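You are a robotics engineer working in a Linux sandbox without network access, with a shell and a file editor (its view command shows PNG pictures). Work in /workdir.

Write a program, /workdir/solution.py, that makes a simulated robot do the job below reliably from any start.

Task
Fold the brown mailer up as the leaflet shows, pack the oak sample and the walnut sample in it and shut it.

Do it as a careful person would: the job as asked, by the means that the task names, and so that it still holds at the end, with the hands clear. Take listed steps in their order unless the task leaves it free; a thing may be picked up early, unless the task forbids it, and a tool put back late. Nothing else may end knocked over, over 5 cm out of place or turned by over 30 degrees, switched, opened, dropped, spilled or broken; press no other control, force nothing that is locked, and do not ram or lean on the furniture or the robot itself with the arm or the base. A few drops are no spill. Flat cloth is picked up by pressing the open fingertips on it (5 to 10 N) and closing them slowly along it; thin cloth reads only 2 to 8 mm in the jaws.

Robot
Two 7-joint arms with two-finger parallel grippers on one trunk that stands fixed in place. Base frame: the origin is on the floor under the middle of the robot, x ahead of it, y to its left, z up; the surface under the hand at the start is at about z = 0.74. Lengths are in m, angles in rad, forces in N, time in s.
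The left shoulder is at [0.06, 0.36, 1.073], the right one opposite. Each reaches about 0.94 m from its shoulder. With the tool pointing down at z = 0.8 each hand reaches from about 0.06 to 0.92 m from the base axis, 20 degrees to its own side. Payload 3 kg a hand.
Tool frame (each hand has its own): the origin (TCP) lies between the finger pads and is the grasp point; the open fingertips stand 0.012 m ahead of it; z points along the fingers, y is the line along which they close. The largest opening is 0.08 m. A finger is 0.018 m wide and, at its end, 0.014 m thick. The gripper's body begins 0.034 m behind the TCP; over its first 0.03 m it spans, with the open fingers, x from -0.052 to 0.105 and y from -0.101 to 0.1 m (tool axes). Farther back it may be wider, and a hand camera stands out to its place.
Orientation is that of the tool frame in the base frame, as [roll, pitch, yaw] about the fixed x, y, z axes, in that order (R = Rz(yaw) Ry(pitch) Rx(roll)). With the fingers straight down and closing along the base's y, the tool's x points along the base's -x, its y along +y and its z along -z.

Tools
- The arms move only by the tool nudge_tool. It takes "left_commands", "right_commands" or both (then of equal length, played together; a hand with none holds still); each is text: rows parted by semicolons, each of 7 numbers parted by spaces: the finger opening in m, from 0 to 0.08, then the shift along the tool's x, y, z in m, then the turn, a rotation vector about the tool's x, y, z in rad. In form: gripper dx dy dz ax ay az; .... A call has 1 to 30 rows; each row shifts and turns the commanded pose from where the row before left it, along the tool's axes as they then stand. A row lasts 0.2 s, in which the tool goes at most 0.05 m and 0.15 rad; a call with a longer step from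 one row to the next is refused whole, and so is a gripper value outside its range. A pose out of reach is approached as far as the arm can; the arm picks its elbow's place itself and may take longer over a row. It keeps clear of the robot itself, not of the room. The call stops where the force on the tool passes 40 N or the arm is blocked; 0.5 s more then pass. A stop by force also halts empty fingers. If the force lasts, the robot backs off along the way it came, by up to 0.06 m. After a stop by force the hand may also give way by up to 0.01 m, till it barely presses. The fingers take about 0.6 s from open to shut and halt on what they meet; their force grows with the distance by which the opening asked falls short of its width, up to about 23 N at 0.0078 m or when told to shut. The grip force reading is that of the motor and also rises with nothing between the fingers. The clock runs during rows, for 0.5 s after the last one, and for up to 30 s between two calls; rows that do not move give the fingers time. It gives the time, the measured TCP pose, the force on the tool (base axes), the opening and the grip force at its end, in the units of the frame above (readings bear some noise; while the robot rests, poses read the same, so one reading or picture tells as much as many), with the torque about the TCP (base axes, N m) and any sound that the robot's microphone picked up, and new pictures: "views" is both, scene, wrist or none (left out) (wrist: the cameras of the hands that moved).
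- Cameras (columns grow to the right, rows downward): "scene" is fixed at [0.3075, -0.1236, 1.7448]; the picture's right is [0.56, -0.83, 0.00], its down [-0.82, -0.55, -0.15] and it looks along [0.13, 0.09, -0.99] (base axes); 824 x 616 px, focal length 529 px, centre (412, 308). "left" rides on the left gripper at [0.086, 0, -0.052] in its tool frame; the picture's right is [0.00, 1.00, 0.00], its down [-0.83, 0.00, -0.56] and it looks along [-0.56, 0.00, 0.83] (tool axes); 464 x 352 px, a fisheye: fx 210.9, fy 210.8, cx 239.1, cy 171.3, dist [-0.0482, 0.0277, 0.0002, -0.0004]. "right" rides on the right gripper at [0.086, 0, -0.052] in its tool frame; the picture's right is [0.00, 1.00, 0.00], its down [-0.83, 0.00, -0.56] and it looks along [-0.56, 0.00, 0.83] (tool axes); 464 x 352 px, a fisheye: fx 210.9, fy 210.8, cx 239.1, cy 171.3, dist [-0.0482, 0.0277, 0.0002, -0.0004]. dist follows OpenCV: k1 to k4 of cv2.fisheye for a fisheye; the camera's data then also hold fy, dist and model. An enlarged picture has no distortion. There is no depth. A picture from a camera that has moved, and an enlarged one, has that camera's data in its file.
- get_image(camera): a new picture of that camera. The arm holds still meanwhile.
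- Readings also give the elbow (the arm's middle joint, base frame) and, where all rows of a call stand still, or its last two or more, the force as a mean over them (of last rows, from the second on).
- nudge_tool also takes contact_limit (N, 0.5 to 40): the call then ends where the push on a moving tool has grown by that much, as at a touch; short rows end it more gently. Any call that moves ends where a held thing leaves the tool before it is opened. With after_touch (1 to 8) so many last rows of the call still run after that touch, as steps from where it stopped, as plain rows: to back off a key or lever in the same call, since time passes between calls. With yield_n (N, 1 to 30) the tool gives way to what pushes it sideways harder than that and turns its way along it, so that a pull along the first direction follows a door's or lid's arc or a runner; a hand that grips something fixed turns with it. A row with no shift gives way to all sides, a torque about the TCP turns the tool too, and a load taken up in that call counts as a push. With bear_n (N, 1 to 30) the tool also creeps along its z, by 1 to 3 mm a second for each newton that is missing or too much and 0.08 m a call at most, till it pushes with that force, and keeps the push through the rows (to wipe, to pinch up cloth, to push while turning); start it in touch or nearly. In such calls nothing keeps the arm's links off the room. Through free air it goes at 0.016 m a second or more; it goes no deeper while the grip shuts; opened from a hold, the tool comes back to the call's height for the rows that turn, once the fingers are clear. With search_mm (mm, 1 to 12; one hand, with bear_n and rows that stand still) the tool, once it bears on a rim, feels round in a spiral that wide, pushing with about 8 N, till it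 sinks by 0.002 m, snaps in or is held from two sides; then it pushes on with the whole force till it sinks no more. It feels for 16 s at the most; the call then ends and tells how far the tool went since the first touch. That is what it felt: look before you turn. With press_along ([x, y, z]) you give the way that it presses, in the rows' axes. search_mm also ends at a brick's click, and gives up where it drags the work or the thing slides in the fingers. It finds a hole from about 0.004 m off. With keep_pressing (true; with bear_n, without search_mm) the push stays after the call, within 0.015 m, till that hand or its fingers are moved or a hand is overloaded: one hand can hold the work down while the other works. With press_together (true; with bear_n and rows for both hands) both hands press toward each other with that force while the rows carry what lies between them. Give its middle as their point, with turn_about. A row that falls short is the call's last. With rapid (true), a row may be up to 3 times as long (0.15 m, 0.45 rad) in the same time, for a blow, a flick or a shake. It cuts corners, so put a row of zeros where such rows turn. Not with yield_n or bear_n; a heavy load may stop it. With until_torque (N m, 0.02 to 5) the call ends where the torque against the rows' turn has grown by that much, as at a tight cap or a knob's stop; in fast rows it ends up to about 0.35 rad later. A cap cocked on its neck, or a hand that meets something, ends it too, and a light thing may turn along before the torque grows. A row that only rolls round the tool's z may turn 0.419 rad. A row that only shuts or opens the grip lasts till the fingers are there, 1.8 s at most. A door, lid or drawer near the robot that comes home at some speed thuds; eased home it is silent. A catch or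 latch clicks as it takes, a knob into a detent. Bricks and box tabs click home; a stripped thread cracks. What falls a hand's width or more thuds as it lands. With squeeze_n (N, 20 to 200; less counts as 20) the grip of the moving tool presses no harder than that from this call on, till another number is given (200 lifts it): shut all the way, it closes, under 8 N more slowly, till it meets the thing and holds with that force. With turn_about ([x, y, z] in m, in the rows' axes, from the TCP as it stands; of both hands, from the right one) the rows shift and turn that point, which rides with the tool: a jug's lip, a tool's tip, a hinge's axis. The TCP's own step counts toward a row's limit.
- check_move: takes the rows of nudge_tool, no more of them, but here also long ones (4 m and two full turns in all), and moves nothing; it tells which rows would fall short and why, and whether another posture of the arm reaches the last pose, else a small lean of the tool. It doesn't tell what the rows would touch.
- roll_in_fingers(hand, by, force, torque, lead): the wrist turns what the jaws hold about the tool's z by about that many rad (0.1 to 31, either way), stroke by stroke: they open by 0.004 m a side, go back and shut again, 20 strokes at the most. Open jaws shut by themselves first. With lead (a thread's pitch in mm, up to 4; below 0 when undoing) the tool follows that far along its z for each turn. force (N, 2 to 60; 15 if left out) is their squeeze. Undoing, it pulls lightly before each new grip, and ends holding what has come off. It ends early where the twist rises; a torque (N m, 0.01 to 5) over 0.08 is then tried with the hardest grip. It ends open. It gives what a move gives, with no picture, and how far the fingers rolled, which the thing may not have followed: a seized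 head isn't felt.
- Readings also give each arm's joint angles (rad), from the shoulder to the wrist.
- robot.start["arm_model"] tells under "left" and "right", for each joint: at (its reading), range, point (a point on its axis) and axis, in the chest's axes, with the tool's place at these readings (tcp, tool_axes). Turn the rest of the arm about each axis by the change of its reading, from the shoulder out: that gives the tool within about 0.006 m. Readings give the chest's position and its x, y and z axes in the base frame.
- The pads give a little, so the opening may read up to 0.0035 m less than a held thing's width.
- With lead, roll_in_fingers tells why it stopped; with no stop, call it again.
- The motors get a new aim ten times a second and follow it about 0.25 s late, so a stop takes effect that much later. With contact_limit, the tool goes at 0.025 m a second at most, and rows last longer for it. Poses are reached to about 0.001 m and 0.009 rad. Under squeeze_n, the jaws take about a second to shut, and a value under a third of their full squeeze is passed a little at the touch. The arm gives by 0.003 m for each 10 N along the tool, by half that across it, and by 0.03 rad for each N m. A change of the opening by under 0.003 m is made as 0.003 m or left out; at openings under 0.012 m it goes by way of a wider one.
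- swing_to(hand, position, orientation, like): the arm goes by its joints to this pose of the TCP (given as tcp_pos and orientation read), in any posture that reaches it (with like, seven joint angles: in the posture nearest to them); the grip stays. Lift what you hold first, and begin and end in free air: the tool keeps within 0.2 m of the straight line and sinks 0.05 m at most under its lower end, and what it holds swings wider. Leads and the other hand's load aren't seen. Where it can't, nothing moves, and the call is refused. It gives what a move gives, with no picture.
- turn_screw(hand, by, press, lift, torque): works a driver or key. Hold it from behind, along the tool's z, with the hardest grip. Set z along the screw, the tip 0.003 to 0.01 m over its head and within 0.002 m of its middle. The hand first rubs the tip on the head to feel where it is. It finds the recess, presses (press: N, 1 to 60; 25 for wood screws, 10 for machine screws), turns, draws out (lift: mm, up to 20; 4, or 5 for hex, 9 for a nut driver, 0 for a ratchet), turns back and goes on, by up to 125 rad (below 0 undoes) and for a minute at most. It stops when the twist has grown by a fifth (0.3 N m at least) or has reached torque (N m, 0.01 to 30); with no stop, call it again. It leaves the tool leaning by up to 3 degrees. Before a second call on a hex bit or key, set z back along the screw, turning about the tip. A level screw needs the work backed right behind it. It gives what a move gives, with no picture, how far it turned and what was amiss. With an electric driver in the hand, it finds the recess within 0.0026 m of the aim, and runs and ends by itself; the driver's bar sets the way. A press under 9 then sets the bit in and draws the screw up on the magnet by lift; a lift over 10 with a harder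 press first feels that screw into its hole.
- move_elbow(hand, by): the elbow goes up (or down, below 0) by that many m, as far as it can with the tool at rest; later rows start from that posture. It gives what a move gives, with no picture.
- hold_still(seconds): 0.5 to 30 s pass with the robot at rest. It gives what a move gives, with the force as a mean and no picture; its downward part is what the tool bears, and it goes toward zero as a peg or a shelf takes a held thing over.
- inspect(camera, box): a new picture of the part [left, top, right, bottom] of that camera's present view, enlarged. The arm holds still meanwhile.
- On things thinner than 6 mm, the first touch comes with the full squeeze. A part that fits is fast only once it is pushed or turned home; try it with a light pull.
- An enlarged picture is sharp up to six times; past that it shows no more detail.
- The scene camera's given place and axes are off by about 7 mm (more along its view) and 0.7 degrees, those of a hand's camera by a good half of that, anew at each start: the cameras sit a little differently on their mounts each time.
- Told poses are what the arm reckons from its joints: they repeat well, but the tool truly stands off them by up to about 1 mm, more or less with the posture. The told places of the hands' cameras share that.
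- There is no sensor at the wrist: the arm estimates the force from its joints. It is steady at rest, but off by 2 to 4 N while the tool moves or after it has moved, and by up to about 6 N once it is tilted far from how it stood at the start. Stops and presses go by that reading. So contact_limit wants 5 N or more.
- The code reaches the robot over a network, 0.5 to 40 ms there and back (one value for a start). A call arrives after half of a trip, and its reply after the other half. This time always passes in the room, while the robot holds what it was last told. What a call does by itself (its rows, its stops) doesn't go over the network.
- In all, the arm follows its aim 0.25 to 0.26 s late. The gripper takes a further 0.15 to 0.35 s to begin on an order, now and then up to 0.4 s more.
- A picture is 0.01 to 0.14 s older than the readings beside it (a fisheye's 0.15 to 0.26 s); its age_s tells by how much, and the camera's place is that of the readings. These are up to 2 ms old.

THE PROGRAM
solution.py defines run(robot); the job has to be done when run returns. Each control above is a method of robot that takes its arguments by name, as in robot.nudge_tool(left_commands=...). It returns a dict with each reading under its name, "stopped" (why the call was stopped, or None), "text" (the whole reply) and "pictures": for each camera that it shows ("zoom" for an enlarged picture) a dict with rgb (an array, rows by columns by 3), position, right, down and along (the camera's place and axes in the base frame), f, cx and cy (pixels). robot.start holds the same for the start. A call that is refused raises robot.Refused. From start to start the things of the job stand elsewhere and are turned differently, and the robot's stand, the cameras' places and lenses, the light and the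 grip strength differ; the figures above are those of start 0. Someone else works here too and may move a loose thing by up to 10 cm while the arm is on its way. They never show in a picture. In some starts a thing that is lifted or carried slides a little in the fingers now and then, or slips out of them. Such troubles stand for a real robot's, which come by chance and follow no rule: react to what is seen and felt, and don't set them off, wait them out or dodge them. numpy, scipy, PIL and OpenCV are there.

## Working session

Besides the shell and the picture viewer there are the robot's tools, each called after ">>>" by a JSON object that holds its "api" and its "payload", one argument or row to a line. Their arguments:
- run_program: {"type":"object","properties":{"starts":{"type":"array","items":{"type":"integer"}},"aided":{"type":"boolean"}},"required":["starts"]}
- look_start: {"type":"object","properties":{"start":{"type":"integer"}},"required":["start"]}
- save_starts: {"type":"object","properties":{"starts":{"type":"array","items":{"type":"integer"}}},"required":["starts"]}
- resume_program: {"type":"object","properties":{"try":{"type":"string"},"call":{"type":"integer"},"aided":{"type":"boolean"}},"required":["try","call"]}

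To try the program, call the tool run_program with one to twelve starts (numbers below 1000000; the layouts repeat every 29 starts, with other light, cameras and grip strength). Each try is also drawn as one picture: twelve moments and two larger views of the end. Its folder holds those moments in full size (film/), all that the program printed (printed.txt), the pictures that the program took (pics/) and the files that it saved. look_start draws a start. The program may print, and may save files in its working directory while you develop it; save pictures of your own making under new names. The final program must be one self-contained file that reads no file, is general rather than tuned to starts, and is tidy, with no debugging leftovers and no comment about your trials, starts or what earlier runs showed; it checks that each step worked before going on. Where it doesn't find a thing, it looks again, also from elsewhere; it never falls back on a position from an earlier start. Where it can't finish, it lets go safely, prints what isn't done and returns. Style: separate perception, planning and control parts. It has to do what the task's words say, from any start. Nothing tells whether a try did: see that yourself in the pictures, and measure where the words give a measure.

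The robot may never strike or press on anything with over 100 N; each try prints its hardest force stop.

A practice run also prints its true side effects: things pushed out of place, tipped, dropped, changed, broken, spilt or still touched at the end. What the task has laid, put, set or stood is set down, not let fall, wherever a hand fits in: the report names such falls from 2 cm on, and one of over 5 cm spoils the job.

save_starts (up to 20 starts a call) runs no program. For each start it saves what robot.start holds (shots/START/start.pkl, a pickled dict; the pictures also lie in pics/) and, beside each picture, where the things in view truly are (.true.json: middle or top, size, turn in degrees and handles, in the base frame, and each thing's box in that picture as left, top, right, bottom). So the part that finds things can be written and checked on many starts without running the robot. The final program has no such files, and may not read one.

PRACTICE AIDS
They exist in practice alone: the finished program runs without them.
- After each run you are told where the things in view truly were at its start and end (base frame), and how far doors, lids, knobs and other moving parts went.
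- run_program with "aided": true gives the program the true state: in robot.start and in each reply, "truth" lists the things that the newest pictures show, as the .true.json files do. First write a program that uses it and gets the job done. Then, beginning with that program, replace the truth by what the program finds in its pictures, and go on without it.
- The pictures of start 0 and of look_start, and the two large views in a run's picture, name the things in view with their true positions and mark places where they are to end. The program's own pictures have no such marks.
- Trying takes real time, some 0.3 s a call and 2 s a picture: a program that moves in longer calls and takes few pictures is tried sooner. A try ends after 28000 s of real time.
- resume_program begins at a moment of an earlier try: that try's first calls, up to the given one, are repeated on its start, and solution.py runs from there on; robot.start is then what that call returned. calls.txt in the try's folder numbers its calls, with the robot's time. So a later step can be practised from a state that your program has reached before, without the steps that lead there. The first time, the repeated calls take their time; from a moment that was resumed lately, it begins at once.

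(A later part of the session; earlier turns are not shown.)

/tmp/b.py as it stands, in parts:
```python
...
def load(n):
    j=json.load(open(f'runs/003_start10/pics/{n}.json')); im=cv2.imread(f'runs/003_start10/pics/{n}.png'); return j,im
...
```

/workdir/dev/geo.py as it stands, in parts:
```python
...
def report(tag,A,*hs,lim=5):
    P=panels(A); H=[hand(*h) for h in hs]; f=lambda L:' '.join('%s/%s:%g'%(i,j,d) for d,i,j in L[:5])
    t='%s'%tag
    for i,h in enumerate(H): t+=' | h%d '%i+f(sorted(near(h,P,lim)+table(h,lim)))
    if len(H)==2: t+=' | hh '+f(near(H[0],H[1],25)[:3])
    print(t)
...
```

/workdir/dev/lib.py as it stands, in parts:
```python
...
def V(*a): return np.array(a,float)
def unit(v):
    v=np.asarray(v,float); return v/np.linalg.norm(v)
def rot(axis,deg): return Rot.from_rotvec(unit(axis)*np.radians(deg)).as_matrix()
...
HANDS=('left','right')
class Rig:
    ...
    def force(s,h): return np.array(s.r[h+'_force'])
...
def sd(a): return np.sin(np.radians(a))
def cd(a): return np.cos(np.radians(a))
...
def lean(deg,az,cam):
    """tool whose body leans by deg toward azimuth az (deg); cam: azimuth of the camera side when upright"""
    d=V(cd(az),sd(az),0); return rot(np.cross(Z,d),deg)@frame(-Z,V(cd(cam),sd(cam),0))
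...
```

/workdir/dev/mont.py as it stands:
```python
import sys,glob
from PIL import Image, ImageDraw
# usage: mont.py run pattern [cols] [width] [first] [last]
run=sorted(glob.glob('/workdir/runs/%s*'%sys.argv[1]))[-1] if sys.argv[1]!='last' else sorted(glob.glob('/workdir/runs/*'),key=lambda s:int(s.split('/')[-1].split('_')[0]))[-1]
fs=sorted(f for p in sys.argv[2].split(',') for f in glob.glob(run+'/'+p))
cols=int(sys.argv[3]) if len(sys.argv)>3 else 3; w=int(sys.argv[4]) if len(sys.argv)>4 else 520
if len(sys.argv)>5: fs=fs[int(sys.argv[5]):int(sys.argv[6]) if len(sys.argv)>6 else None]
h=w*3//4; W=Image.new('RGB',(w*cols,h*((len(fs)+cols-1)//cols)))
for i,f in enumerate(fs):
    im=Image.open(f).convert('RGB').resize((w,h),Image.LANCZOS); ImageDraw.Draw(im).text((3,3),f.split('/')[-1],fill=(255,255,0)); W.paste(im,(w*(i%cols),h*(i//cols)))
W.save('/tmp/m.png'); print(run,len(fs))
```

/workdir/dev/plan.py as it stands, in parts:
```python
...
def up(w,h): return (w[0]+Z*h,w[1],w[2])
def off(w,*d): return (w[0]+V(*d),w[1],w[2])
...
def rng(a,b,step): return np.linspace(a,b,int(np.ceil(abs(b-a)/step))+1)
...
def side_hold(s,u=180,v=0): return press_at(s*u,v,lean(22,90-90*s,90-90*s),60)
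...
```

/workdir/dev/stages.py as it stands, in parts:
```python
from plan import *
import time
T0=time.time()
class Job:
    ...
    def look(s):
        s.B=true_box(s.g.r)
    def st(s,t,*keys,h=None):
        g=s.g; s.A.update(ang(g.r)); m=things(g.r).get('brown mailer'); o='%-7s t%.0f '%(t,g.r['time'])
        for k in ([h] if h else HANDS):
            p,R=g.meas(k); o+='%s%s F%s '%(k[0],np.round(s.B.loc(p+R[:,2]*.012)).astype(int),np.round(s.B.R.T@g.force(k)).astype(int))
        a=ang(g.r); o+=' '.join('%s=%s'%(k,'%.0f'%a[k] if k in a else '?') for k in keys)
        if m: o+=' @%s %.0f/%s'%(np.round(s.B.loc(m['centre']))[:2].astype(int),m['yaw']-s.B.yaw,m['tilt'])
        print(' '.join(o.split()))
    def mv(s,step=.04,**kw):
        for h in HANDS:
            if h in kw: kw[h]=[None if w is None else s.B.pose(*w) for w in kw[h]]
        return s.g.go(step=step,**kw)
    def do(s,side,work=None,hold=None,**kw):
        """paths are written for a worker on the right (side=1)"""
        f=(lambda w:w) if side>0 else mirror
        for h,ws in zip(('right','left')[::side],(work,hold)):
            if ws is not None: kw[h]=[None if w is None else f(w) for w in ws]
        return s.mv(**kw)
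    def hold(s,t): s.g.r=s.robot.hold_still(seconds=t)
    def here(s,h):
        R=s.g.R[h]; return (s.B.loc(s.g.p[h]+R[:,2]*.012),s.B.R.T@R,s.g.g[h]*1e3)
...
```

View /tmp/m.png

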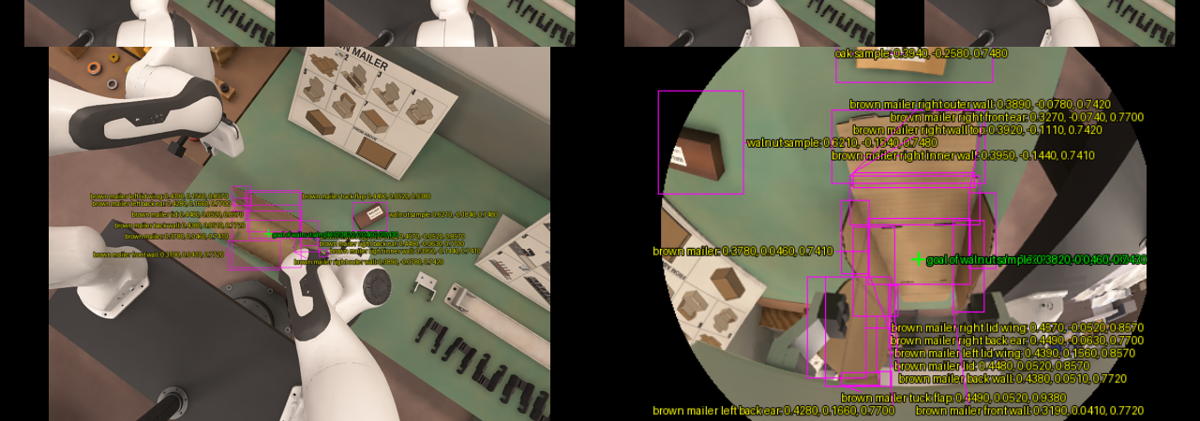

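```bash
cd /workdir; cat >> dev/plan.py <<'E'
# ears
def ear_dirs(a,s):
    """s: -1 front, 1 back; direction along the ear and normal of its outer face"""
    return V(cd(a),-s*sd(a),0),V(sd(a),s*cd(a),0)
def front_ear(a,back=0):
    e,m=ear_dirs(a,-1); R=lean(0,0,-90)
    return (V(89.8,-59,24)+np.interp(a,(0,90,150),(42,33,32))*e+(1.5+14*abs(m[0])+9*abs(m[1]))*m-Y*back,R,0)
def back_ear(a,back=0,g=60):
    e,m=ear_dirs(a,1); t=np.clip(a,0,90); R=rot(Z,-t)@lean(np.interp(t,(25,65),(24,9)),0,0); mt=ear_dirs(t,1)[1]
    p=V(89.8,60,np.interp(t,(25,65),(24,31)))+np.interp(a,(0,90,150),(33,31,38))*e+1.5*m+Y*back
    return (p+9*R[:,0]-g/2*mt,R,g)
E
cd dev; python3 - <<'E'
from geo import *; from plan import *
A=dict(fw=85,bw=83,lid=1,tf=16)
for a in (-12,0,45,90,120,155): report('fe %d'%a,{**A,'rfe':max(a,0)},front_ear(a),side_hold(-1),lim=9)
for a in (-12,0,20,40,55,70,90,120,155): report('be %d'%a,{**A,'rbe':max(a,0)},back_ear(a),side_hold(-1),lim=12)
for a in (70,90,120,155): report('be %d'%a,{**A,'rfe':85,'rbe':max(a,0)},back_ear(a),side_hold(-1),lim=12)
for a in (45,70,90,120,155): report('fe %d'%a,{**A,'rbe':85,'rfe':max(a,0)},front_ear(a),side_hold(-1),lim=12)
E
```

```text
fe -12 | h0 root+/rfe:7.7 body/fw:8.3 dia+/rfe:8.8 | h1 tip+/liw:0 tip-/liw:0 tip+/table:3 tip-/table:3 | hh 
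fe 0 | h0 dia+/rfe:-2.3 root+/rfe:-2.2 dia-/rfe:-1.4 tip+/rfe:-0.9 tip-/rfe:-0.9 | h1 tip+/liw:0 tip-/liw:0 tip+/table:3 tip-/table:3 | hh 
fe 45 | h0 dia+/rfe:-8.3 root+/rfe:-3.2 tip+/rfe:-0.5 body/fw:8.3 | h1 tip+/liw:0 tip-/liw:0 tip+/table:3 tip-/table:3 | hh 
fe 90 | h0 dia+/rfe:-10 root+/rfe:-3.8 tip+/rfe:0 | h1 tip+/liw:0 tip-/liw:0 tip+/table:3 tip-/table:3 | hh 
fe 120 | h0 dia+/rfe:-5.9 root+/rfe:-0.3 tip+/rfe:-0.3 | h1 tip+/liw:0 tip-/liw:0 tip+/table:3 tip-/table:3 | hh 
fe 155 | h0 dia+/rfe:-0.8 tip+/rfe:-0.5 root+/rfe:3.9 tip-/rfe:5.4 dia-/rfe:6.6 | h1 tip+/liw:0 tip-/liw:0 tip+/table:3 tip-/table:3 | hh 
be -12 | h0 bbox/rlw:1.5 mid/rlw:3.1 dia-/rbe:5.7 tip-/rbe:5.7 l7/rlw:11.2 | h1 tip+/liw:0 tip-/liw:0 tip+/table:3 tip-/table:3 tip+/lwt:10.6 | hh 
be 0 | h0 dia-/rbe:-1.1 tip-/rbe:-1.1 mid/rlw:4.2 root-/rbe:7.8 bbox/rlw:8.3 | h1 tip+/liw:0 tip-/liw:0 tip+/table:3 tip-/table:3 tip+/lwt:10.6 | hh 
be 20 | h0 dia-/rbe:-0.9 tip-/rbe:-0.9 body/rfe:1.5 body/fw:7.9 root-/rbe:7.9 | h1 tip+/liw:0 tip-/liw:0 tip+/table:3 tip-/table:3 tip+/lwt:10.6 | hh 
be 40 | h0 dia-/rbe:-1 tip-/rbe:-1 body/fw:-0.9 body/rfe:3 root-/rbe:8.1 | h1 tip+/liw:0 tip-/liw:0 tip+/table:3 tip-/table:3 tip+/lwt:10.6 | hh 
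be 55 | h0 dia-/rbe:-0.9 tip-/rbe:-0.9 body/fw:5.8 root-/rbe:8.4 bbox/rlw:8.6 | h1 tip+/liw:0 tip-/liw:0 tip+/table:3 tip-/table:3 tip+/lwt:10.6 | hh 
be 70 | h0 dia-/rbe:-0.6 tip-/rbe:-0.6 bbox/rlw:4 bbox/lid:4.8 root-/rbe:9 | h1 tip+/liw:0 tip-/liw:0 tip+/table:3 tip-/table:3 tip+/lwt:10.6 | hh 
be 90 | h0 dia-/rbe:-0 tip-/rbe:-0 bbox/lid:2.2 bbox/rlw:2.2 root-/rbe:10 | h1 tip+/liw:0 tip-/liw:0 tip+/table:3 tip-/table:3 tip+/lwt:10.6 | hh 
be 120 | h0 tip-/rbe:-0.1 bbox/lid:1.8 dia-/rbe:2.2 | h1 tip+/liw:0 tip-/liw:0 tip+/table:3 tip-/table:3 tip+/lwt:10.6 | hh 
be 155 | h0 bbox/lid:-11.3 tip-/rbe:-0 l6/tf:0.9 dia-/rbe:4 cam/fw:8.3 | h1 tip+/liw:0 tip-/liw:0 tip+/table:3 tip-/table:3 tip+/lwt:10.6 | hh 
be 70 | h0 dia-/rbe:-0.6 tip-/rbe:-0.6 bbox/rlw:4 bbox/lid:4.8 root-/rbe:9 | h1 tip+/liw:0 tip-/liw:0 tip+/table:3 tip-/table:3 tip+/lwt:10.6 | hh 
be 90 | h0 dia-/rbe:-0 tip-/rbe:-0 bbox/lid:2.2 bbox/rlw:2.2 root-/rbe:10 | h1 tip+/liw:0 tip-/liw:0 tip+/table:3 tip-/table:3 tip+/lwt:10.6 | hh 
be 120 | h0 tip-/rbe:-0.1 bbox/lid:1.8 dia-/rbe:2.2 | h1 tip+/liw:0 tip-/liw:0 tip+/table:3 tip-/table:3 tip+/lwt:10.6 | hh 
be 155 | h0 bbox/lid:-11.3 tip-/rbe:-0 l6/tf:0.9 dia-/rbe:4 cam/fw:8.3 | h1 tip+/liw:0 tip-/liw:0 tip+/table:3 tip-/table:3 tip+/lwt:10.6 | hh 
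fe 45 | h0 dia+/rfe:-8.3 root+/rfe:-3.2 tip+/rfe:-0.5 body/fw:8.3 dia-/rfe:9.3 | h1 tip+/liw:0 tip-/liw:0 tip+/table:3 tip-/table:3 tip+/lwt:10.6 | hh 
fe 70 | h0 dia+/rfe:-7.3 root+/rfe:-3.7 tip+/rfe:-0.2 body/fw:8.3 body/rfe:10.3 | h1 tip+/liw:0 tip-/liw:0 tip+/table:3 tip-/table:3 tip+/lwt:10.6 | hh 
fe 90 | h0 dia+/rfe:-10 root+/rfe:-3.8 tip+/rfe:0 body/rfe:10.2 | h1 tip+/liw:0 tip-/liw:0 tip+/table:3 tip-/table:3 tip+/lwt:10.6 | hh 
fe 120 | h0 dia+/rfe:-5.9 root+/rfe:-0.3 tip+/rfe:-0.3 body/rfe:10.4 tip-/rfe:11.8 | h1 tip+/liw:0 tip-/liw:0 tip+/table:3 tip-/table:3 tip+/lwt:10.6 | hh 
fe 155 | h0 dia+/rfe:-0.8 tip+/rfe:-0.5 root+/rfe:3.9 tip-/rfe:5.4 dia-/rfe:6.6 | h1 tip+/liw:0 tip-/liw:0 tip+/table:3 tip-/table:3 tip+/lwt:10.6 | hh 
```

```bash
cd /workdir; python3 - <<'E'
s=open('dev/plan.py').read()
a=s.index('def front_ear')
s=s[:a]+'''def front_ear(a,back=0):
    e,m=ear_dirs(a,-1); R=lean(15,0,-90)
    return (V(89.8,-59,27)+np.interp(a,(0,90,150),(42,37,33))*e+(1.5+14*abs(m[0])+9*abs(m[1]))*m-Y*back,R,0)
def back_ear(a,back=0,g=72):
    e,m=ear_dirs(a,1); t=np.clip(a,0,90); R=rot(Z,-t)@lean(np.interp(t,(15,60),(24,10)),0,0); mt=ear_dirs(t,1)[1]
    p=V(89.8,61,31)+np.interp(a,(0,90,150),(32,34,38))*e+1.5*m+Y*back
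    return (p+9*unit(R[:,0]*(1,1,0))-g/2*mt,R,g)
'''
open('dev/plan.py','w').write(s)
s=open('dev/stages.py').read()
s+='''    def press(s,side,H,n=24):
        """the holder stands 9 mm over H"""
        h=('left','right')[side<0]; f0=s.g.force(h)[2]; d=n/3.3
        s.do(side,hold=[up(H,-d)],step=.002); f=s.g.force(h)[2]-f0
        if f<n-4: s.do(side,hold=[up(H,-d-(n-f)/3.3)],step=.002)
        print('press',round(f),round(s.g.force(h)[2]-f0))
    def ears(s,side):
        H=side_hold(-1); c='lr'[side>0]; K=(c+'fe',c+'be','fw','bw','lid'); w0=off(front_ear(0),0,-12,0)
        s.do(side,hold=[up(H,110),up(H,9)],work=[up(w0,110),up(w0,45)])
        s.press(side,H,20)
        s.do(side,work=[w0,front_ear(0)],step=.02)
        s.do(side,work=[front_ear(a) for a in rng(10,90,10)],step=.01,views='wrist'); s.st('f90',*K)
        s.do(side,work=[front_ear(a,np.interp(a,(110,160),(0,4))) for a in rng(100,160,10)],step=.01,views='wrist'); s.st('f160',*K)
        s.hold(8); s.st('held',*K)
        w0=off(back_ear(0),0,7,0)
        s.do(side,work=[front_ear(a) for a in rng(150,70,20)]+[off(front_ear(70),30,0,40),off(w0,70,-20,40),off(w0,45,0,0)],step=.025,views='wrist'); s.st('rel',*K)
        s.do(side,work=[w0,back_ear(0)],step=.015)
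        s.do(side,work=[back_ear(a) for a in rng(7.5,90,7.5)],step=.015,turn=.14,views='wrist'); s.st('b90',*K)
        s.do(side,work=[back_ear(a,np.interp(a,(110,160),(0,4))) for a in rng(100,160,10)],step=.01,views='wrist'); s.st('b160',*K)
        s.hold(8); s.st('held',*K)
        s.do(side,work=[back_ear(a) for a in rng(150,90,20)]+[off(back_ear(90),18,0,0),off(back_ear(90),18,-15,50)],step=.02,views='wrist'); s.st('rel',*K)
        s.do(side,hold=[up(H,20),up(H,110)],work=[off(back_ear(90),120,-40,90)],views='scene'); s.st('end',*K)
'''
open('dev/stages.py','w').write(s)
E
cat > solution.py <<'E'
import sys; sys.path.insert(0,'/workdir/dev')
from stages import *
def run(robot):
    j=Job(robot); j.mv(left=[up(j.here('left'),1)],views='both'); j.look(); j.ears(-1); j.look(); j.ears(1)
E
tail -2 runs/041_start0/calls.txt; cd dev; python3 - <<'E'
from geo import *; from plan import *
A=dict(fw=85,bw=83,lid=1,tf=16)
for a in (0,45,90,120,155): report('fe %d'%a,{**A,'rfe':max(a,0)},front_ear(a),lim=9)
report('in',{**A,'rfe':85},off(back_ear(0),0,7,0),lim=12)
for a in (0,20,40,55,70,90,120,155): report('be %d'%a,{**A,'rfe':85,'rbe':max(a,0)},back_ear(a),lim=10)
E
```

```text
26 104.2 s nudge_tool
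27 106.6 s nudge_tool
fe 0 | h0 dia+/rfe:-2.2 tip+/rfe:-1.4 dia-/rfe:-1.3 tip-/rfe:-1.1 root+/rfe:6.4
fe 45 | h0 tip+/rfe:0.4 dia+/rfe:0.5 root+/rfe:7.5
fe 90 | h0 tip+/rfe:0.5 dia+/rfe:0.9 root+/rfe:4.8
fe 120 | h0 tip+/rfe:0.4 dia+/rfe:2.5 root+/rfe:7.2
fe 155 | h0 tip+/rfe:0.2 dia+/rfe:2.9 tip-/rfe:5.6 root+/rfe:7.5 dia-/rfe:8.6
in | h0 mid/rlw:4 dia-/rbe:5.6 tip-/rbe:5.6 bbox/rlw:7.2 body/rlw:8.9
be 0 | h0 tip-/rbe:-1.4 dia-/rbe:-0.7 mid/rlw:4 body/rlw:8.9
be 20 | h0 tip+/rfe:-1.9 dia-/rbe:-1.2 tip-/rbe:-1.2 dia+/rfe:3.9 root+/rfe:6.8
be 40 | h0 dia-/rbe:-0.9 tip-/rbe:-0.9 dia+/rfe:4.4 tip+/rfe:4.4 root+/rfe:5.5
be 55 | h0 dia-/rbe:-0.6 tip-/rbe:-0.6
be 70 | h0 dia-/rbe:-0.3 tip-/rbe:-0.3 bbox/lid:8.3 bbox/rlw:8.3 root-/rbe:9.6
be 90 | h0 dia-/rbe:-0 tip-/rbe:-0 bbox/lid:5.6 bbox/rlw:5.6 root-/rbe:10
be 120 | h0 tip-/rbe:-0.4 dia-/rbe:1.9 bbox/lid:3.5
be 155 | h0 bbox/lid:-10.9 tip-/rbe:-0.6 l6/tf:3 dia-/rbe:3.6 cam/fw:7.8
```

```bash
cd /workdir; python3 - <<'E'
s=open('dev/stages.py').read()
a=s.index('    def ears')
s=s[:a]+'''    def ears(s,side):
        H=side_hold(-1); c='lr'[side>0]; K=(c+'fe',c+'be','fw','bw','lid'); w0=off(back_ear(0),0,7,0)
        s.do(side,hold=[up(H,110),up(H,9)],work=[off(w0,80,-20,120),off(w0,45,0,10)])
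        s.press(side,H,20)
        s.do(side,work=[off(w0,25,0,0),w0,back_ear(0)],step=.015)
        s.do(side,work=[back_ear(a) for a in rng(7.5,90,7.5)],step=.015,turn=.14,views='wrist'); s.st('b90',*K)
        s.do(side,work=[back_ear(a,np.interp(a,(110,160),(0,4))) for a in rng(100,160,10)],step=.01,views='wrist'); s.st('b160',*K)
        s.hold(8); s.st('held',*K); w0=off(front_ear(0),0,-12,0); b=back_ear(90)
        s.do(side,work=[back_ear(a) for a in rng(150,90,20)]+[off(b,18,0,0),off(b,18,-15,50)],step=.02,views='wrist'); s.st('rel',*K)
        s.do(side,work=[up(w0,55),w0,front_ear(0)],step=.025)
        s.do(side,work=[front_ear(a) for a in rng(10,90,10)],step=.01,views='wrist'); s.st('f90',*K)
        s.do(side,work=[front_ear(a,np.interp(a,(110,160),(0,4))) for a in rng(100,160,10)],step=.01,views='wrist'); s.st('f160',*K)
        s.hold(8); s.st('held',*K)
        s.do(side,work=[front_ear(a) for a in rng(150,70,20)]+[off(front_ear(70),20,0,50)],step=.025,views='wrist'); s.st('rel',*K)
        s.do(side,hold=[up(H,20),up(H,110)],work=[off(front_ear(70),100,0,100)],views='scene'); s.st('end',*K)
'''
open('dev/stages.py','w').write(s)
E
```

```text
(no output)
```

>>> {"api": "resume_program", "payload": {
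  "try": "041_start0",
  "call": 27,
  "aided": true
}}

```text
start 0: the program ran to its end; ended at 119 s after 6 calls; force stops 0; side effects: mailer left back ear is still touched; mailer right inner is still touched; picture: runs/042_start0/film.png
truly, at the start (base frame, m): brown mailer middle [0.397, 0.05, 0.741], turned -93.0 degrees; oak sample middle [0.394, -0.258, 0.748], turned 83.0 degrees; brown mailer inside top [0.401, 0.05, 0.743], turned -93.0 degrees; walnut sample middle [0.621, -0.184, 0.748], turned -27.0 degrees; brown mailer left lid wing middle [0.576, 0.144, 0.741], turned to 0.0 degrees (shut 90.0, open 0.0); brown mailer left back ear middle [0.49, 0.159, 0.741], turned to 0.0 degrees (shut 90.0, open 0.0); brown mailer lid middle [0.569, 0.039, 0.741], turned to -0.0 degrees (shut 90.0, open 0.0); brown mailer back wall middle [0.484, 0.045, 0.741], turned to -0.0 degrees (shut 90.0, open 0.0); brown mailer tuck flap middle [0.651, 0.034, 0.741], turned to -0.0 degrees (shut 90.0, open 0.0); brown mailer left outer wall middle [0.405, 0.174, 0.741], turned to -0.0 degrees (shut 90.0, open 0.0); brown mailer left wall top middle [0.407, 0.207, 0.741], turned to 0.0 degrees (shut 90.0, open 0.0); brown mailer left inner wall middle [0.409, 0.241, 0.741], turned to 0.0 degrees (shut 90.0, open 0.0); end bracket middle [0.525, -0.438, 0.757], turned 5.0 degrees; brown mailer right lid wing middle [0.564, -0.065, 0.741], turned to 0.0 degrees (shut 90.0, open 0.0); brown mailer right back ear middle [0.476, -0.07, 0.741], turned to 0.0 degrees (shut 90.0, open 0.0); brown mailer left front ear middle [0.319, 0.17, 0.741], turned to -0.0 degrees (shut 90.0, open 0.0)
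truly, at the end (base frame, m): brown mailer middle [0.379, 0.045, 0.755], turned -85.0 degrees; oak sample middle [0.394, -0.258, 0.748], turned 83.0 degrees; brown mailer inside top [0.383, 0.045, 0.756], turned -85.0 degrees; walnut sample middle [0.621, -0.184, 0.748], turned -27.0 degrees; brown mailer right inner wall middle [0.395, -0.145, 0.741], turned to 1.1 degrees (shut 90.0, open 0.0); brown mailer right wall top middle [0.392, -0.111, 0.742], turned to 2.5 degrees (shut 90.0, open 0.0); brown mailer left back ear middle [0.423, 0.125, 0.8], turned to 112.9 degrees (shut 90.0, open 0.0); brown mailer right outer wall middle [0.389, -0.078, 0.743], turned to 2.3 degrees (shut 90.0, open 0.0); brown mailer back wall middle [0.45, 0.049, 0.781], turned to 60.2 degrees (shut 90.0, open 0.0); brown mailer front wall middle [0.32, 0.037, 0.785], turned to 84.6 degrees (shut 90.0, open 0.0); brown mailer left outer wall middle [0.368, 0.168, 0.767], turned to -1.2 degrees (shut 90.0, open 0.0); brown mailer right front ear middle [0.327, -0.077, 0.772], turned to -6.2 degrees (shut 90.0, open 0.0); brown mailer right back ear middle [0.459, -0.065, 0.769], turned to 0.7 degrees (shut 90.0, open 0.0); brown mailer left front ear middle [0.307, 0.151, 0.795], turned to -6.2 degrees (shut 90.0, open 0.0); brown mailer lid middle [0.493, 0.045, 0.855], turned to 0.7 degrees (shut 90.0, open 0.0); brown mailer left lid wing middle [0.484, 0.148, 0.867], turned to 0.0 degrees (shut 90.0, open 0.0)
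truly, parts that move: brown mailer left lid wing turns from 90 (shut) to 0 (open) degrees: 0 at the start, 0 to 0 on the way, 0 at the end; brown mailer left back ear turns from 90 (shut) to 0 (open) degrees: 0 at the start, -10.3 to 112.9 on the way, 112.9 at the end; brown mailer lid turns from 90 (shut) to 0 (open) degrees: -0 at the start, -0 to 14.6 on the way, 0.7 at the end; brown mailer back wall turns from 90 (shut) to 0 (open) degrees: -0 at the start, -0 to 141 on the way, 60.2 at the end; brown mailer tuck flap turns from 90 (shut) to 0 (open) degrees: -0 at the start, -0 to 39.4 on the way, 16 at the end; brown mailer left outer wall turns from 90 (shut) to 0 (open) degrees: -0 at the start, -1.2 to 0.8 on the way, -1.2 at the end; brown mailer left wall top turns from 90 (shut) to 0 (open) degrees: 0 at the start, 0 to 0 on the way, 0 at the end; brown mailer left inner wall turns from 90 (shut) to 0 (open) degrees: 0 at the start, 0 to 0 on the way, -0 at the end
press 19 19
NOTE ['the left forearm leant on something, up to 14 N']
b90 t118 l[-56 17 31] F[-3 0 -1] r[180 1 6] F[ 4 -6 20] lfe=-6 lbe=85 fw=85 bw=64 lid=? @[1 1] -0/6
NOTE ['left hand out of reach, approached as far as the arm can: row 4 (row 4: the arm would meet the other arm; short by 0.006 m and 0.0 rad)']
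```

```bash
cd /workdir; ls runs/042_start0/film runs/042_start0/pics | tr '\n' ' '; python3 dev/mont.py 042 'film/*.png' 3 420 6 12
```

```text
runs/042_start0/film: 00_42s.png 01_50s.png 02_55s.png 03_62s.png 04_67s.png 05_72s.png 06_85s.png 07_101s.png 08_107s.png 09_107s.png 10_113s.png 11_119s.png  runs/042_start0/pics: 042_scene.json 042_scene.png 043_left.json 043_left.png 043_scene.json 043_scene.png 048_left.json 048_left.png 049_left.json 049_left.png /workdir/runs/042_start0 6
```

View /tmp/m.png

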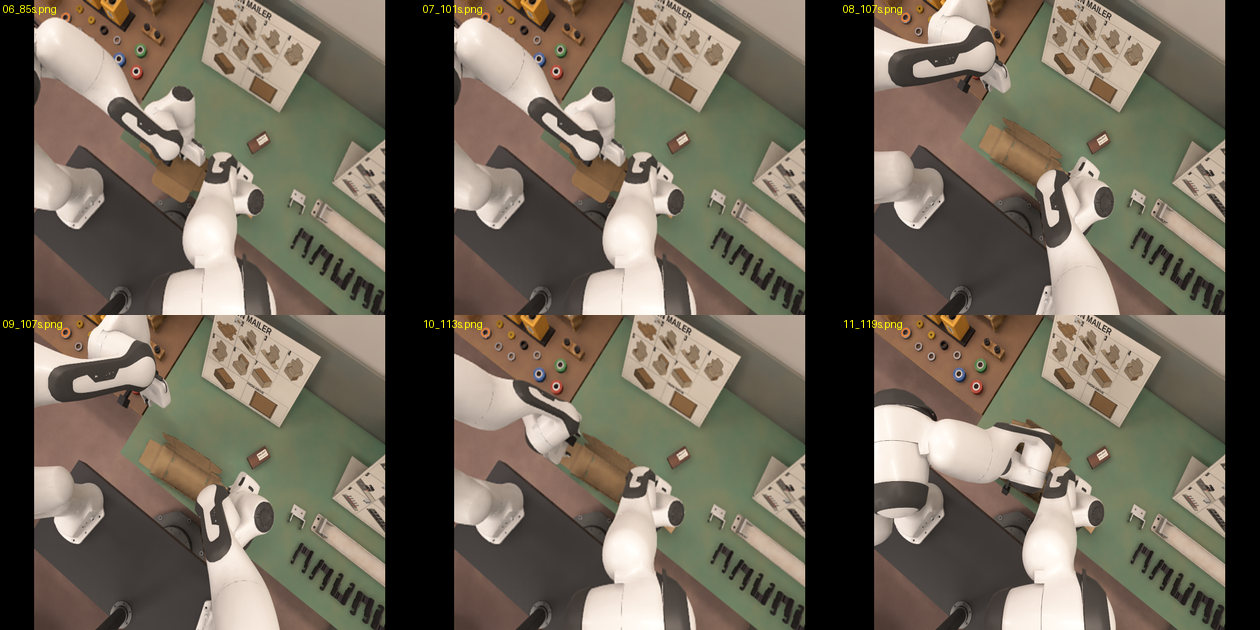

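```bash
cd /workdir; python3 - <<'E'
import pickle,numpy as np
np.set_printoptions(precision=4,suppress=True,linewidth=200)
for k in (0,3):
    s=pickle.load(open(f'shots/{k}/start.pkl','rb'))
    if k==0: print([a for a in s])
    m=s['arm_model']
    for h in ('left',):
        a=m[h]
        if k==0:
            for kk,v in a.items():
                if isinstance(v,list) and isinstance(v[0],dict):
                    for j in v: print(j)
                else: print(kk,v)
    print(s.get('chest position'),s.get('chest axes'),[m[h]['joints'][1]['point'] for h in m] if 'joints' in m['left'] else '')
E
```

```text
['stopped', 'text', 'time', 'left_tcp_pos', 'left_orientation', 'left_force', 'left_ft_torque', 'left_gripper_width', 'left_finger_force', 'left_joint angles', 'left_elbow', 'right_tcp_pos', 'right_orientation', 'right_force', 'right_ft_torque', 'right_gripper_width', 'right_finger_force', 'right_joint angles', 'right_elbow', 'chest position', 'chest axes', 'pictures', 'arm_model']
at [0.32132, 0.03019, 0.09006, 2.1759, -0.00332, 0.93585, 0.4126]
range [[-2.86234, 2.86234], [-1.72788, 1.72788], [-2.86234, 2.86234], [0.10472, 3.03687], [-2.86234, 2.86234], [-0.57596, 3.12414], [-3.64774, 2.07694]]
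point [[0.06, 0.36, 0.0], [0.06, 0.36, 0.0], [0.0691, 0.357, 0.3159], [0.1446, 0.324, 0.3134], [0.4726, 0.1805, 0.1519], [0.4726, 0.1805, 0.1519], [0.5532, 0.1451, 0.0449]]
axis [[0.0, 0.0, -1.0], [0.3158, 0.9488, 0.0], [-0.0287, 0.0095, -0.9995], [0.3998, 0.9166, -0.0027], [-0.7372, 0.3233, 0.5934], [0.4016, 0.9158, 0.0], [0.0003, -0.0001, 1.0]]
slides [False, False, False, False, False, False, False]
tcp [0.5532, 0.1451, -0.0551]
tool_axes [[-1.0, 0.0007, 0.0003], [0.0007, 1.0, 0.0001], [-0.0003, 0.0001, -1.0]]
[0.0001, -0.0, 1.073] [[1.0, 0.0, 0.0], [0.0, 1.0, 0.0], [0.0, 0.0, 1.0]] 
[0.0001, 0.0001, 1.0729] [[1.0, 0.0, 0.0], [0.0, 1.0, 0.0], [0.0, 0.0, 1.0]] 
```

```bash
cd /workdir; cat > dev/arm.py <<'E'
"""arm kinematics and a capsule model (base frame, m)"""
from lib import *
import pickle
_S=pickle.load(open('/workdir/shots/0/start.pkl','rb'))
def expm(w,a):
    K=np.array([[0,-w[2],w[1]],[w[2],0,-w[0]],[-w[1],w[0],0]]); return np.eye(3)+np.sin(a)*K+(1-np.cos(a))*K@K
class Arm:
    def __init__(s,h,start=_S):
        m=start['arm_model'][h]; c=np.array(start['chest position'])
        s.q0=np.array(m['at']); s.lim=np.array(m['range']); s.P=np.array(m['point'])+c; s.W=np.array([unit(a) for a in m['axis']]); s.t=np.array(m['tcp'])+c
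        u,_,vt=np.linalg.svd(np.array(m['tool_axes']).T); s.T=u@vt
    def fk(s,q):
        R=np.eye(3); t=np.zeros(3); P=[]; W=[]
        for p,w,a in zip(s.P,s.W,q-s.q0):
            P.append(R@p+t); W.append(R@w); Q=expm(w,a); t=R@(p-Q@p)+t; R=R@Q
        return R@s.t+t,R@s.T,np.array(P),np.array(W)
    def ik(s,p,R,q,pull=None,n=60):
        q=np.array(q,float)
        for i in range(n):
            t,T,P,W=s.fk(q); e=np.r_[p-t,.3*Rot.from_matrix(R@T.T).as_rotvec()]; J=np.r_[np.cross(W,t-P).T,.3*W.T]
            Ji=J.T@np.linalg.inv(J@J.T+1e-5*np.eye(6)); d=Ji@e
            if pull is not None and i<n-8: d+=(np.eye(7)-Ji@J)@pull(q)
            elif np.abs(e).max()<1e-5: break
            q=np.clip(q+d*min(1,.3/max(np.abs(d).max(),1e-9)),s.lim[:,0],s.lim[:,1])
        return q,np.linalg.norm(e)
    def caps(s,q):
        t,T,P,W=s.fk(q); w=P[4]; a6=W[5]; f=W[4]; z=T[:,2]; o=t-z*.207
        return {'upper':(P[0],P[2],.065),'elbow':(P[3]-W[3]*.06,P[3]+W[3]*.06,.062),'fore':(P[3],w+f*.2,.06),'plate':(w+f*.2+a6*.075,w+a6*.1,.035),
                'hub':(w-a6*.0,w+a6*.08,.052),'l6':(w,o,.05),'l7':(o-z*.04,t-z*.13,.046),'body':(t-z*.065-T[:,1]*.07,t-z*.065+T[:,1]*.07,.035)}
def segd(a,b,c,d):
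    t=np.linspace(0,1,14)[:,None]; A=a+(b-a)*t; B=c+(d-c)*t
    return np.linalg.norm(A[:,None]-B[None],axis=2).min()
def gap(C,D): return min((round(1e3*(segd(*a[:2],*b[:2])-a[2]-b[2])),i,j) for i,a in C.items() for j,b in D.items())
ARM={h:Arm(h) for h in HANDS}
E
python3 - <<'E'
s=open('/workdir/dev/stages.py').read()
s=s.replace("import time","import time\nfrom arm import ARM,gap")
s=s.replace("    def mv(s,",'''    def qs(s,t=''):
        q={h:np.array(s.g.r[h+'_joint angles']) for h in HANDS}
        print('  q',t,*[np.round(q[h],2).tolist() for h in HANDS],gap(*[ARM[h].caps(q[h]) for h in HANDS]))
    def mv(s,''')
open('/workdir/dev/stages.py','w').write(s)
E
cat > solution.py <<'E'
import sys; sys.path.insert(0,'/workdir/dev')
from stages import *
def run(robot):
    j=Job(robot); j.qs('stuck'); g=j.g
    print(ARM['left'].fk(np.array(g.r['left_joint angles']))[0],g.r['left_tcp_pos'],g.r['left_elbow'],g.r['right_elbow'])
    for h in HANDS:
        g.r=robot.move_elbow(hand=h,by=.3); j.qs(h); print(g.r['time'],g.r[h+'_elbow'],[l for l in g.r['text'].split('\n') if not l.startswith(('left_','right_','chest','time','truth'))])
    j.st('x','bw'); j.mv(left=[up(j.here('left'),1)],views='both'); j.st('x','bw','lbe','row')
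E
tail -1 runs/042_start0/calls.txt
```

```text
33 119.1 s nudge_tool
```

>>> {"api": "resume_program", "payload": {
  "try": "042_start0",
  "call": 33,
  "aided": true
}}

```text
start 0: the program ran to its end; ended at 122 s after 3 calls; force stops 0; side effects: mailer left back ear is still touched; mailer right inner is still touched; picture: runs/043_start0/film.png
truly, at the start (base frame, m): brown mailer middle [0.397, 0.05, 0.741], turned -93.0 degrees; oak sample middle [0.394, -0.258, 0.748], turned 83.0 degrees; brown mailer inside top [0.401, 0.05, 0.743], turned -93.0 degrees; walnut sample middle [0.621, -0.184, 0.748], turned -27.0 degrees; brown mailer left lid wing middle [0.576, 0.144, 0.741], turned to 0.0 degrees (shut 90.0, open 0.0); brown mailer left back ear middle [0.49, 0.159, 0.741], turned to 0.0 degrees (shut 90.0, open 0.0); brown mailer lid middle [0.569, 0.039, 0.741], turned to -0.0 degrees (shut 90.0, open 0.0); brown mailer back wall middle [0.484, 0.045, 0.741], turned to -0.0 degrees (shut 90.0, open 0.0); brown mailer tuck flap middle [0.651, 0.034, 0.741], turned to -0.0 degrees (shut 90.0, open 0.0); brown mailer left outer wall middle [0.405, 0.174, 0.741], turned to -0.0 degrees (shut 90.0, open 0.0); brown mailer left wall top middle [0.407, 0.207, 0.741], turned to 0.0 degrees (shut 90.0, open 0.0); brown mailer left inner wall middle [0.409, 0.241, 0.741], turned to 0.0 degrees (shut 90.0, open 0.0); end bracket middle [0.525, -0.438, 0.757], turned 5.0 degrees; brown mailer right lid wing middle [0.564, -0.065, 0.741], turned to 0.0 degrees (shut 90.0, open 0.0); brown mailer right back ear middle [0.476, -0.07, 0.741], turned to 0.0 degrees (shut 90.0, open 0.0); brown mailer left front ear middle [0.319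, 0.17, 0.741], turned to -0.0 degrees (shut 90.0, open 0.0)
truly, at the end (base frame, m): brown mailer middle [0.379, 0.045, 0.755], turned -85.0 degrees; oak sample middle [0.394, -0.258, 0.748], turned 83.0 degrees; brown mailer inside top [0.383, 0.045, 0.756], turned -85.0 degrees; walnut sample middle [0.621, -0.184, 0.748], turned -27.0 degrees; brown mailer right inner wall middle [0.395, -0.145, 0.741], turned to 1.1 degrees (shut 90.0, open 0.0); brown mailer right wall top middle [0.392, -0.111, 0.742], turned to 2.5 degrees (shut 90.0, open 0.0); brown mailer left back ear middle [0.423, 0.126, 0.8], turned to 112.4 degrees (shut 90.0, open 0.0); brown mailer right outer wall middle [0.389, -0.078, 0.743], turned to 2.3 degrees (shut 90.0, open 0.0); brown mailer back wall middle [0.45, 0.049, 0.781], turned to 60.2 degrees (shut 90.0, open 0.0); brown mailer front wall middle [0.32, 0.037, 0.785], turned to 84.6 degrees (shut 90.0, open 0.0); brown mailer left outer wall middle [0.368, 0.168, 0.767], turned to -1.2 degrees (shut 90.0, open 0.0); brown mailer right front ear middle [0.327, -0.077, 0.772], turned to -6.2 degrees (shut 90.0, open 0.0); brown mailer right back ear middle [0.459, -0.065, 0.769], turned to 0.7 degrees (shut 90.0, open 0.0); brown mailer left front ear middle [0.307, 0.151, 0.795], turned to -6.2 degrees (shut 90.0, open 0.0); brown mailer lid middle [0.493, 0.045, 0.855], turned to 0.7 degrees (shut 90.0, open 0.0); brown mailer left lid wing middle [0.484, 0.148, 0.867], turned to 0.0 degrees (shut 90.0, open 0.0)
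truly, parts that move: brown mailer left lid wing turns from 90 (shut) to 0 (open) degrees: 0 at the start, 0 to 0 on the way, 0 at the end; brown mailer left back ear turns from 90 (shut) to 0 (open) degrees: 0 at the start, -0.7 to 112.9 on the way, 112.4 at the end; brown mailer lid turns from 90 (shut) to 0 (open) degrees: -0 at the start, -0 to 1.4 on the way, 0.7 at the end; brown mailer back wall turns from 90 (shut) to 0 (open) degrees: -0 at the start, -0 to 82.6 on the way, 60.2 at the end; brown mailer tuck flap turns from 90 (shut) to 0 (open) degrees: -0 at the start, -0 to 16 on the way, 16 at the end; brown mailer left outer wall turns from 90 (shut) to 0 (open) degrees: -0 at the start, -1.2 to -0 on the way, -1.2 at the end; brown mailer left wall top turns from 90 (shut) to 0 (open) degrees: 0 at the start, 0 to 0 on the way, 0 at the end; brown mailer left inner wall turns from 90 (shut) to 0 (open) degrees: 0 at the start, 0 to 0 on the way, -0 at the end
  q stuck [0.72, 0.57, 0.13, 2.11, 2.61, -0.42, -1.74] [1.06, 0.42, -0.42, 2.55, 1.63, 0.48, -2.55] (0, 'hub', 'hub')
[0.3935 0.0842 0.7836] [0.393, 0.0843, 0.7834] [0.2319, 0.1931, 1.2949] [0.186, -0.2041, 1.331]
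  q left [0.72, 0.57, 0.13, 2.11, 2.61, -0.42, -1.75] [1.06, 0.42, -0.42, 2.55, 1.63, 0.48, -2.55] (0, 'hub', 'hub')
120.0 [0.2319, 0.1931, 1.2949] ['left hand out of reach, approached as far as the arm can: row 1']
  q right [0.72, 0.57, 0.13, 2.11, 2.61, -0.42, -1.75] [1.06, 0.42, -0.42, 2.55, 1.63, 0.48, -2.55] (0, 'hub', 'hub')
120.8 [0.186, -0.2041, 1.331] ['right hand out of reach, approached as far as the arm can: row 1']
x t121 l[-38 20 31] F[-3 -1 0] r[179 0 6] F[ 3 -7 20] bw=60 @[0 0] 0/6
x t122 l[-38 19 31] F[-3 0 0] r[179 0 6] F[ 4 -6 20] bw=60 lbe=112 row=2 @[0 0] 0/6
```

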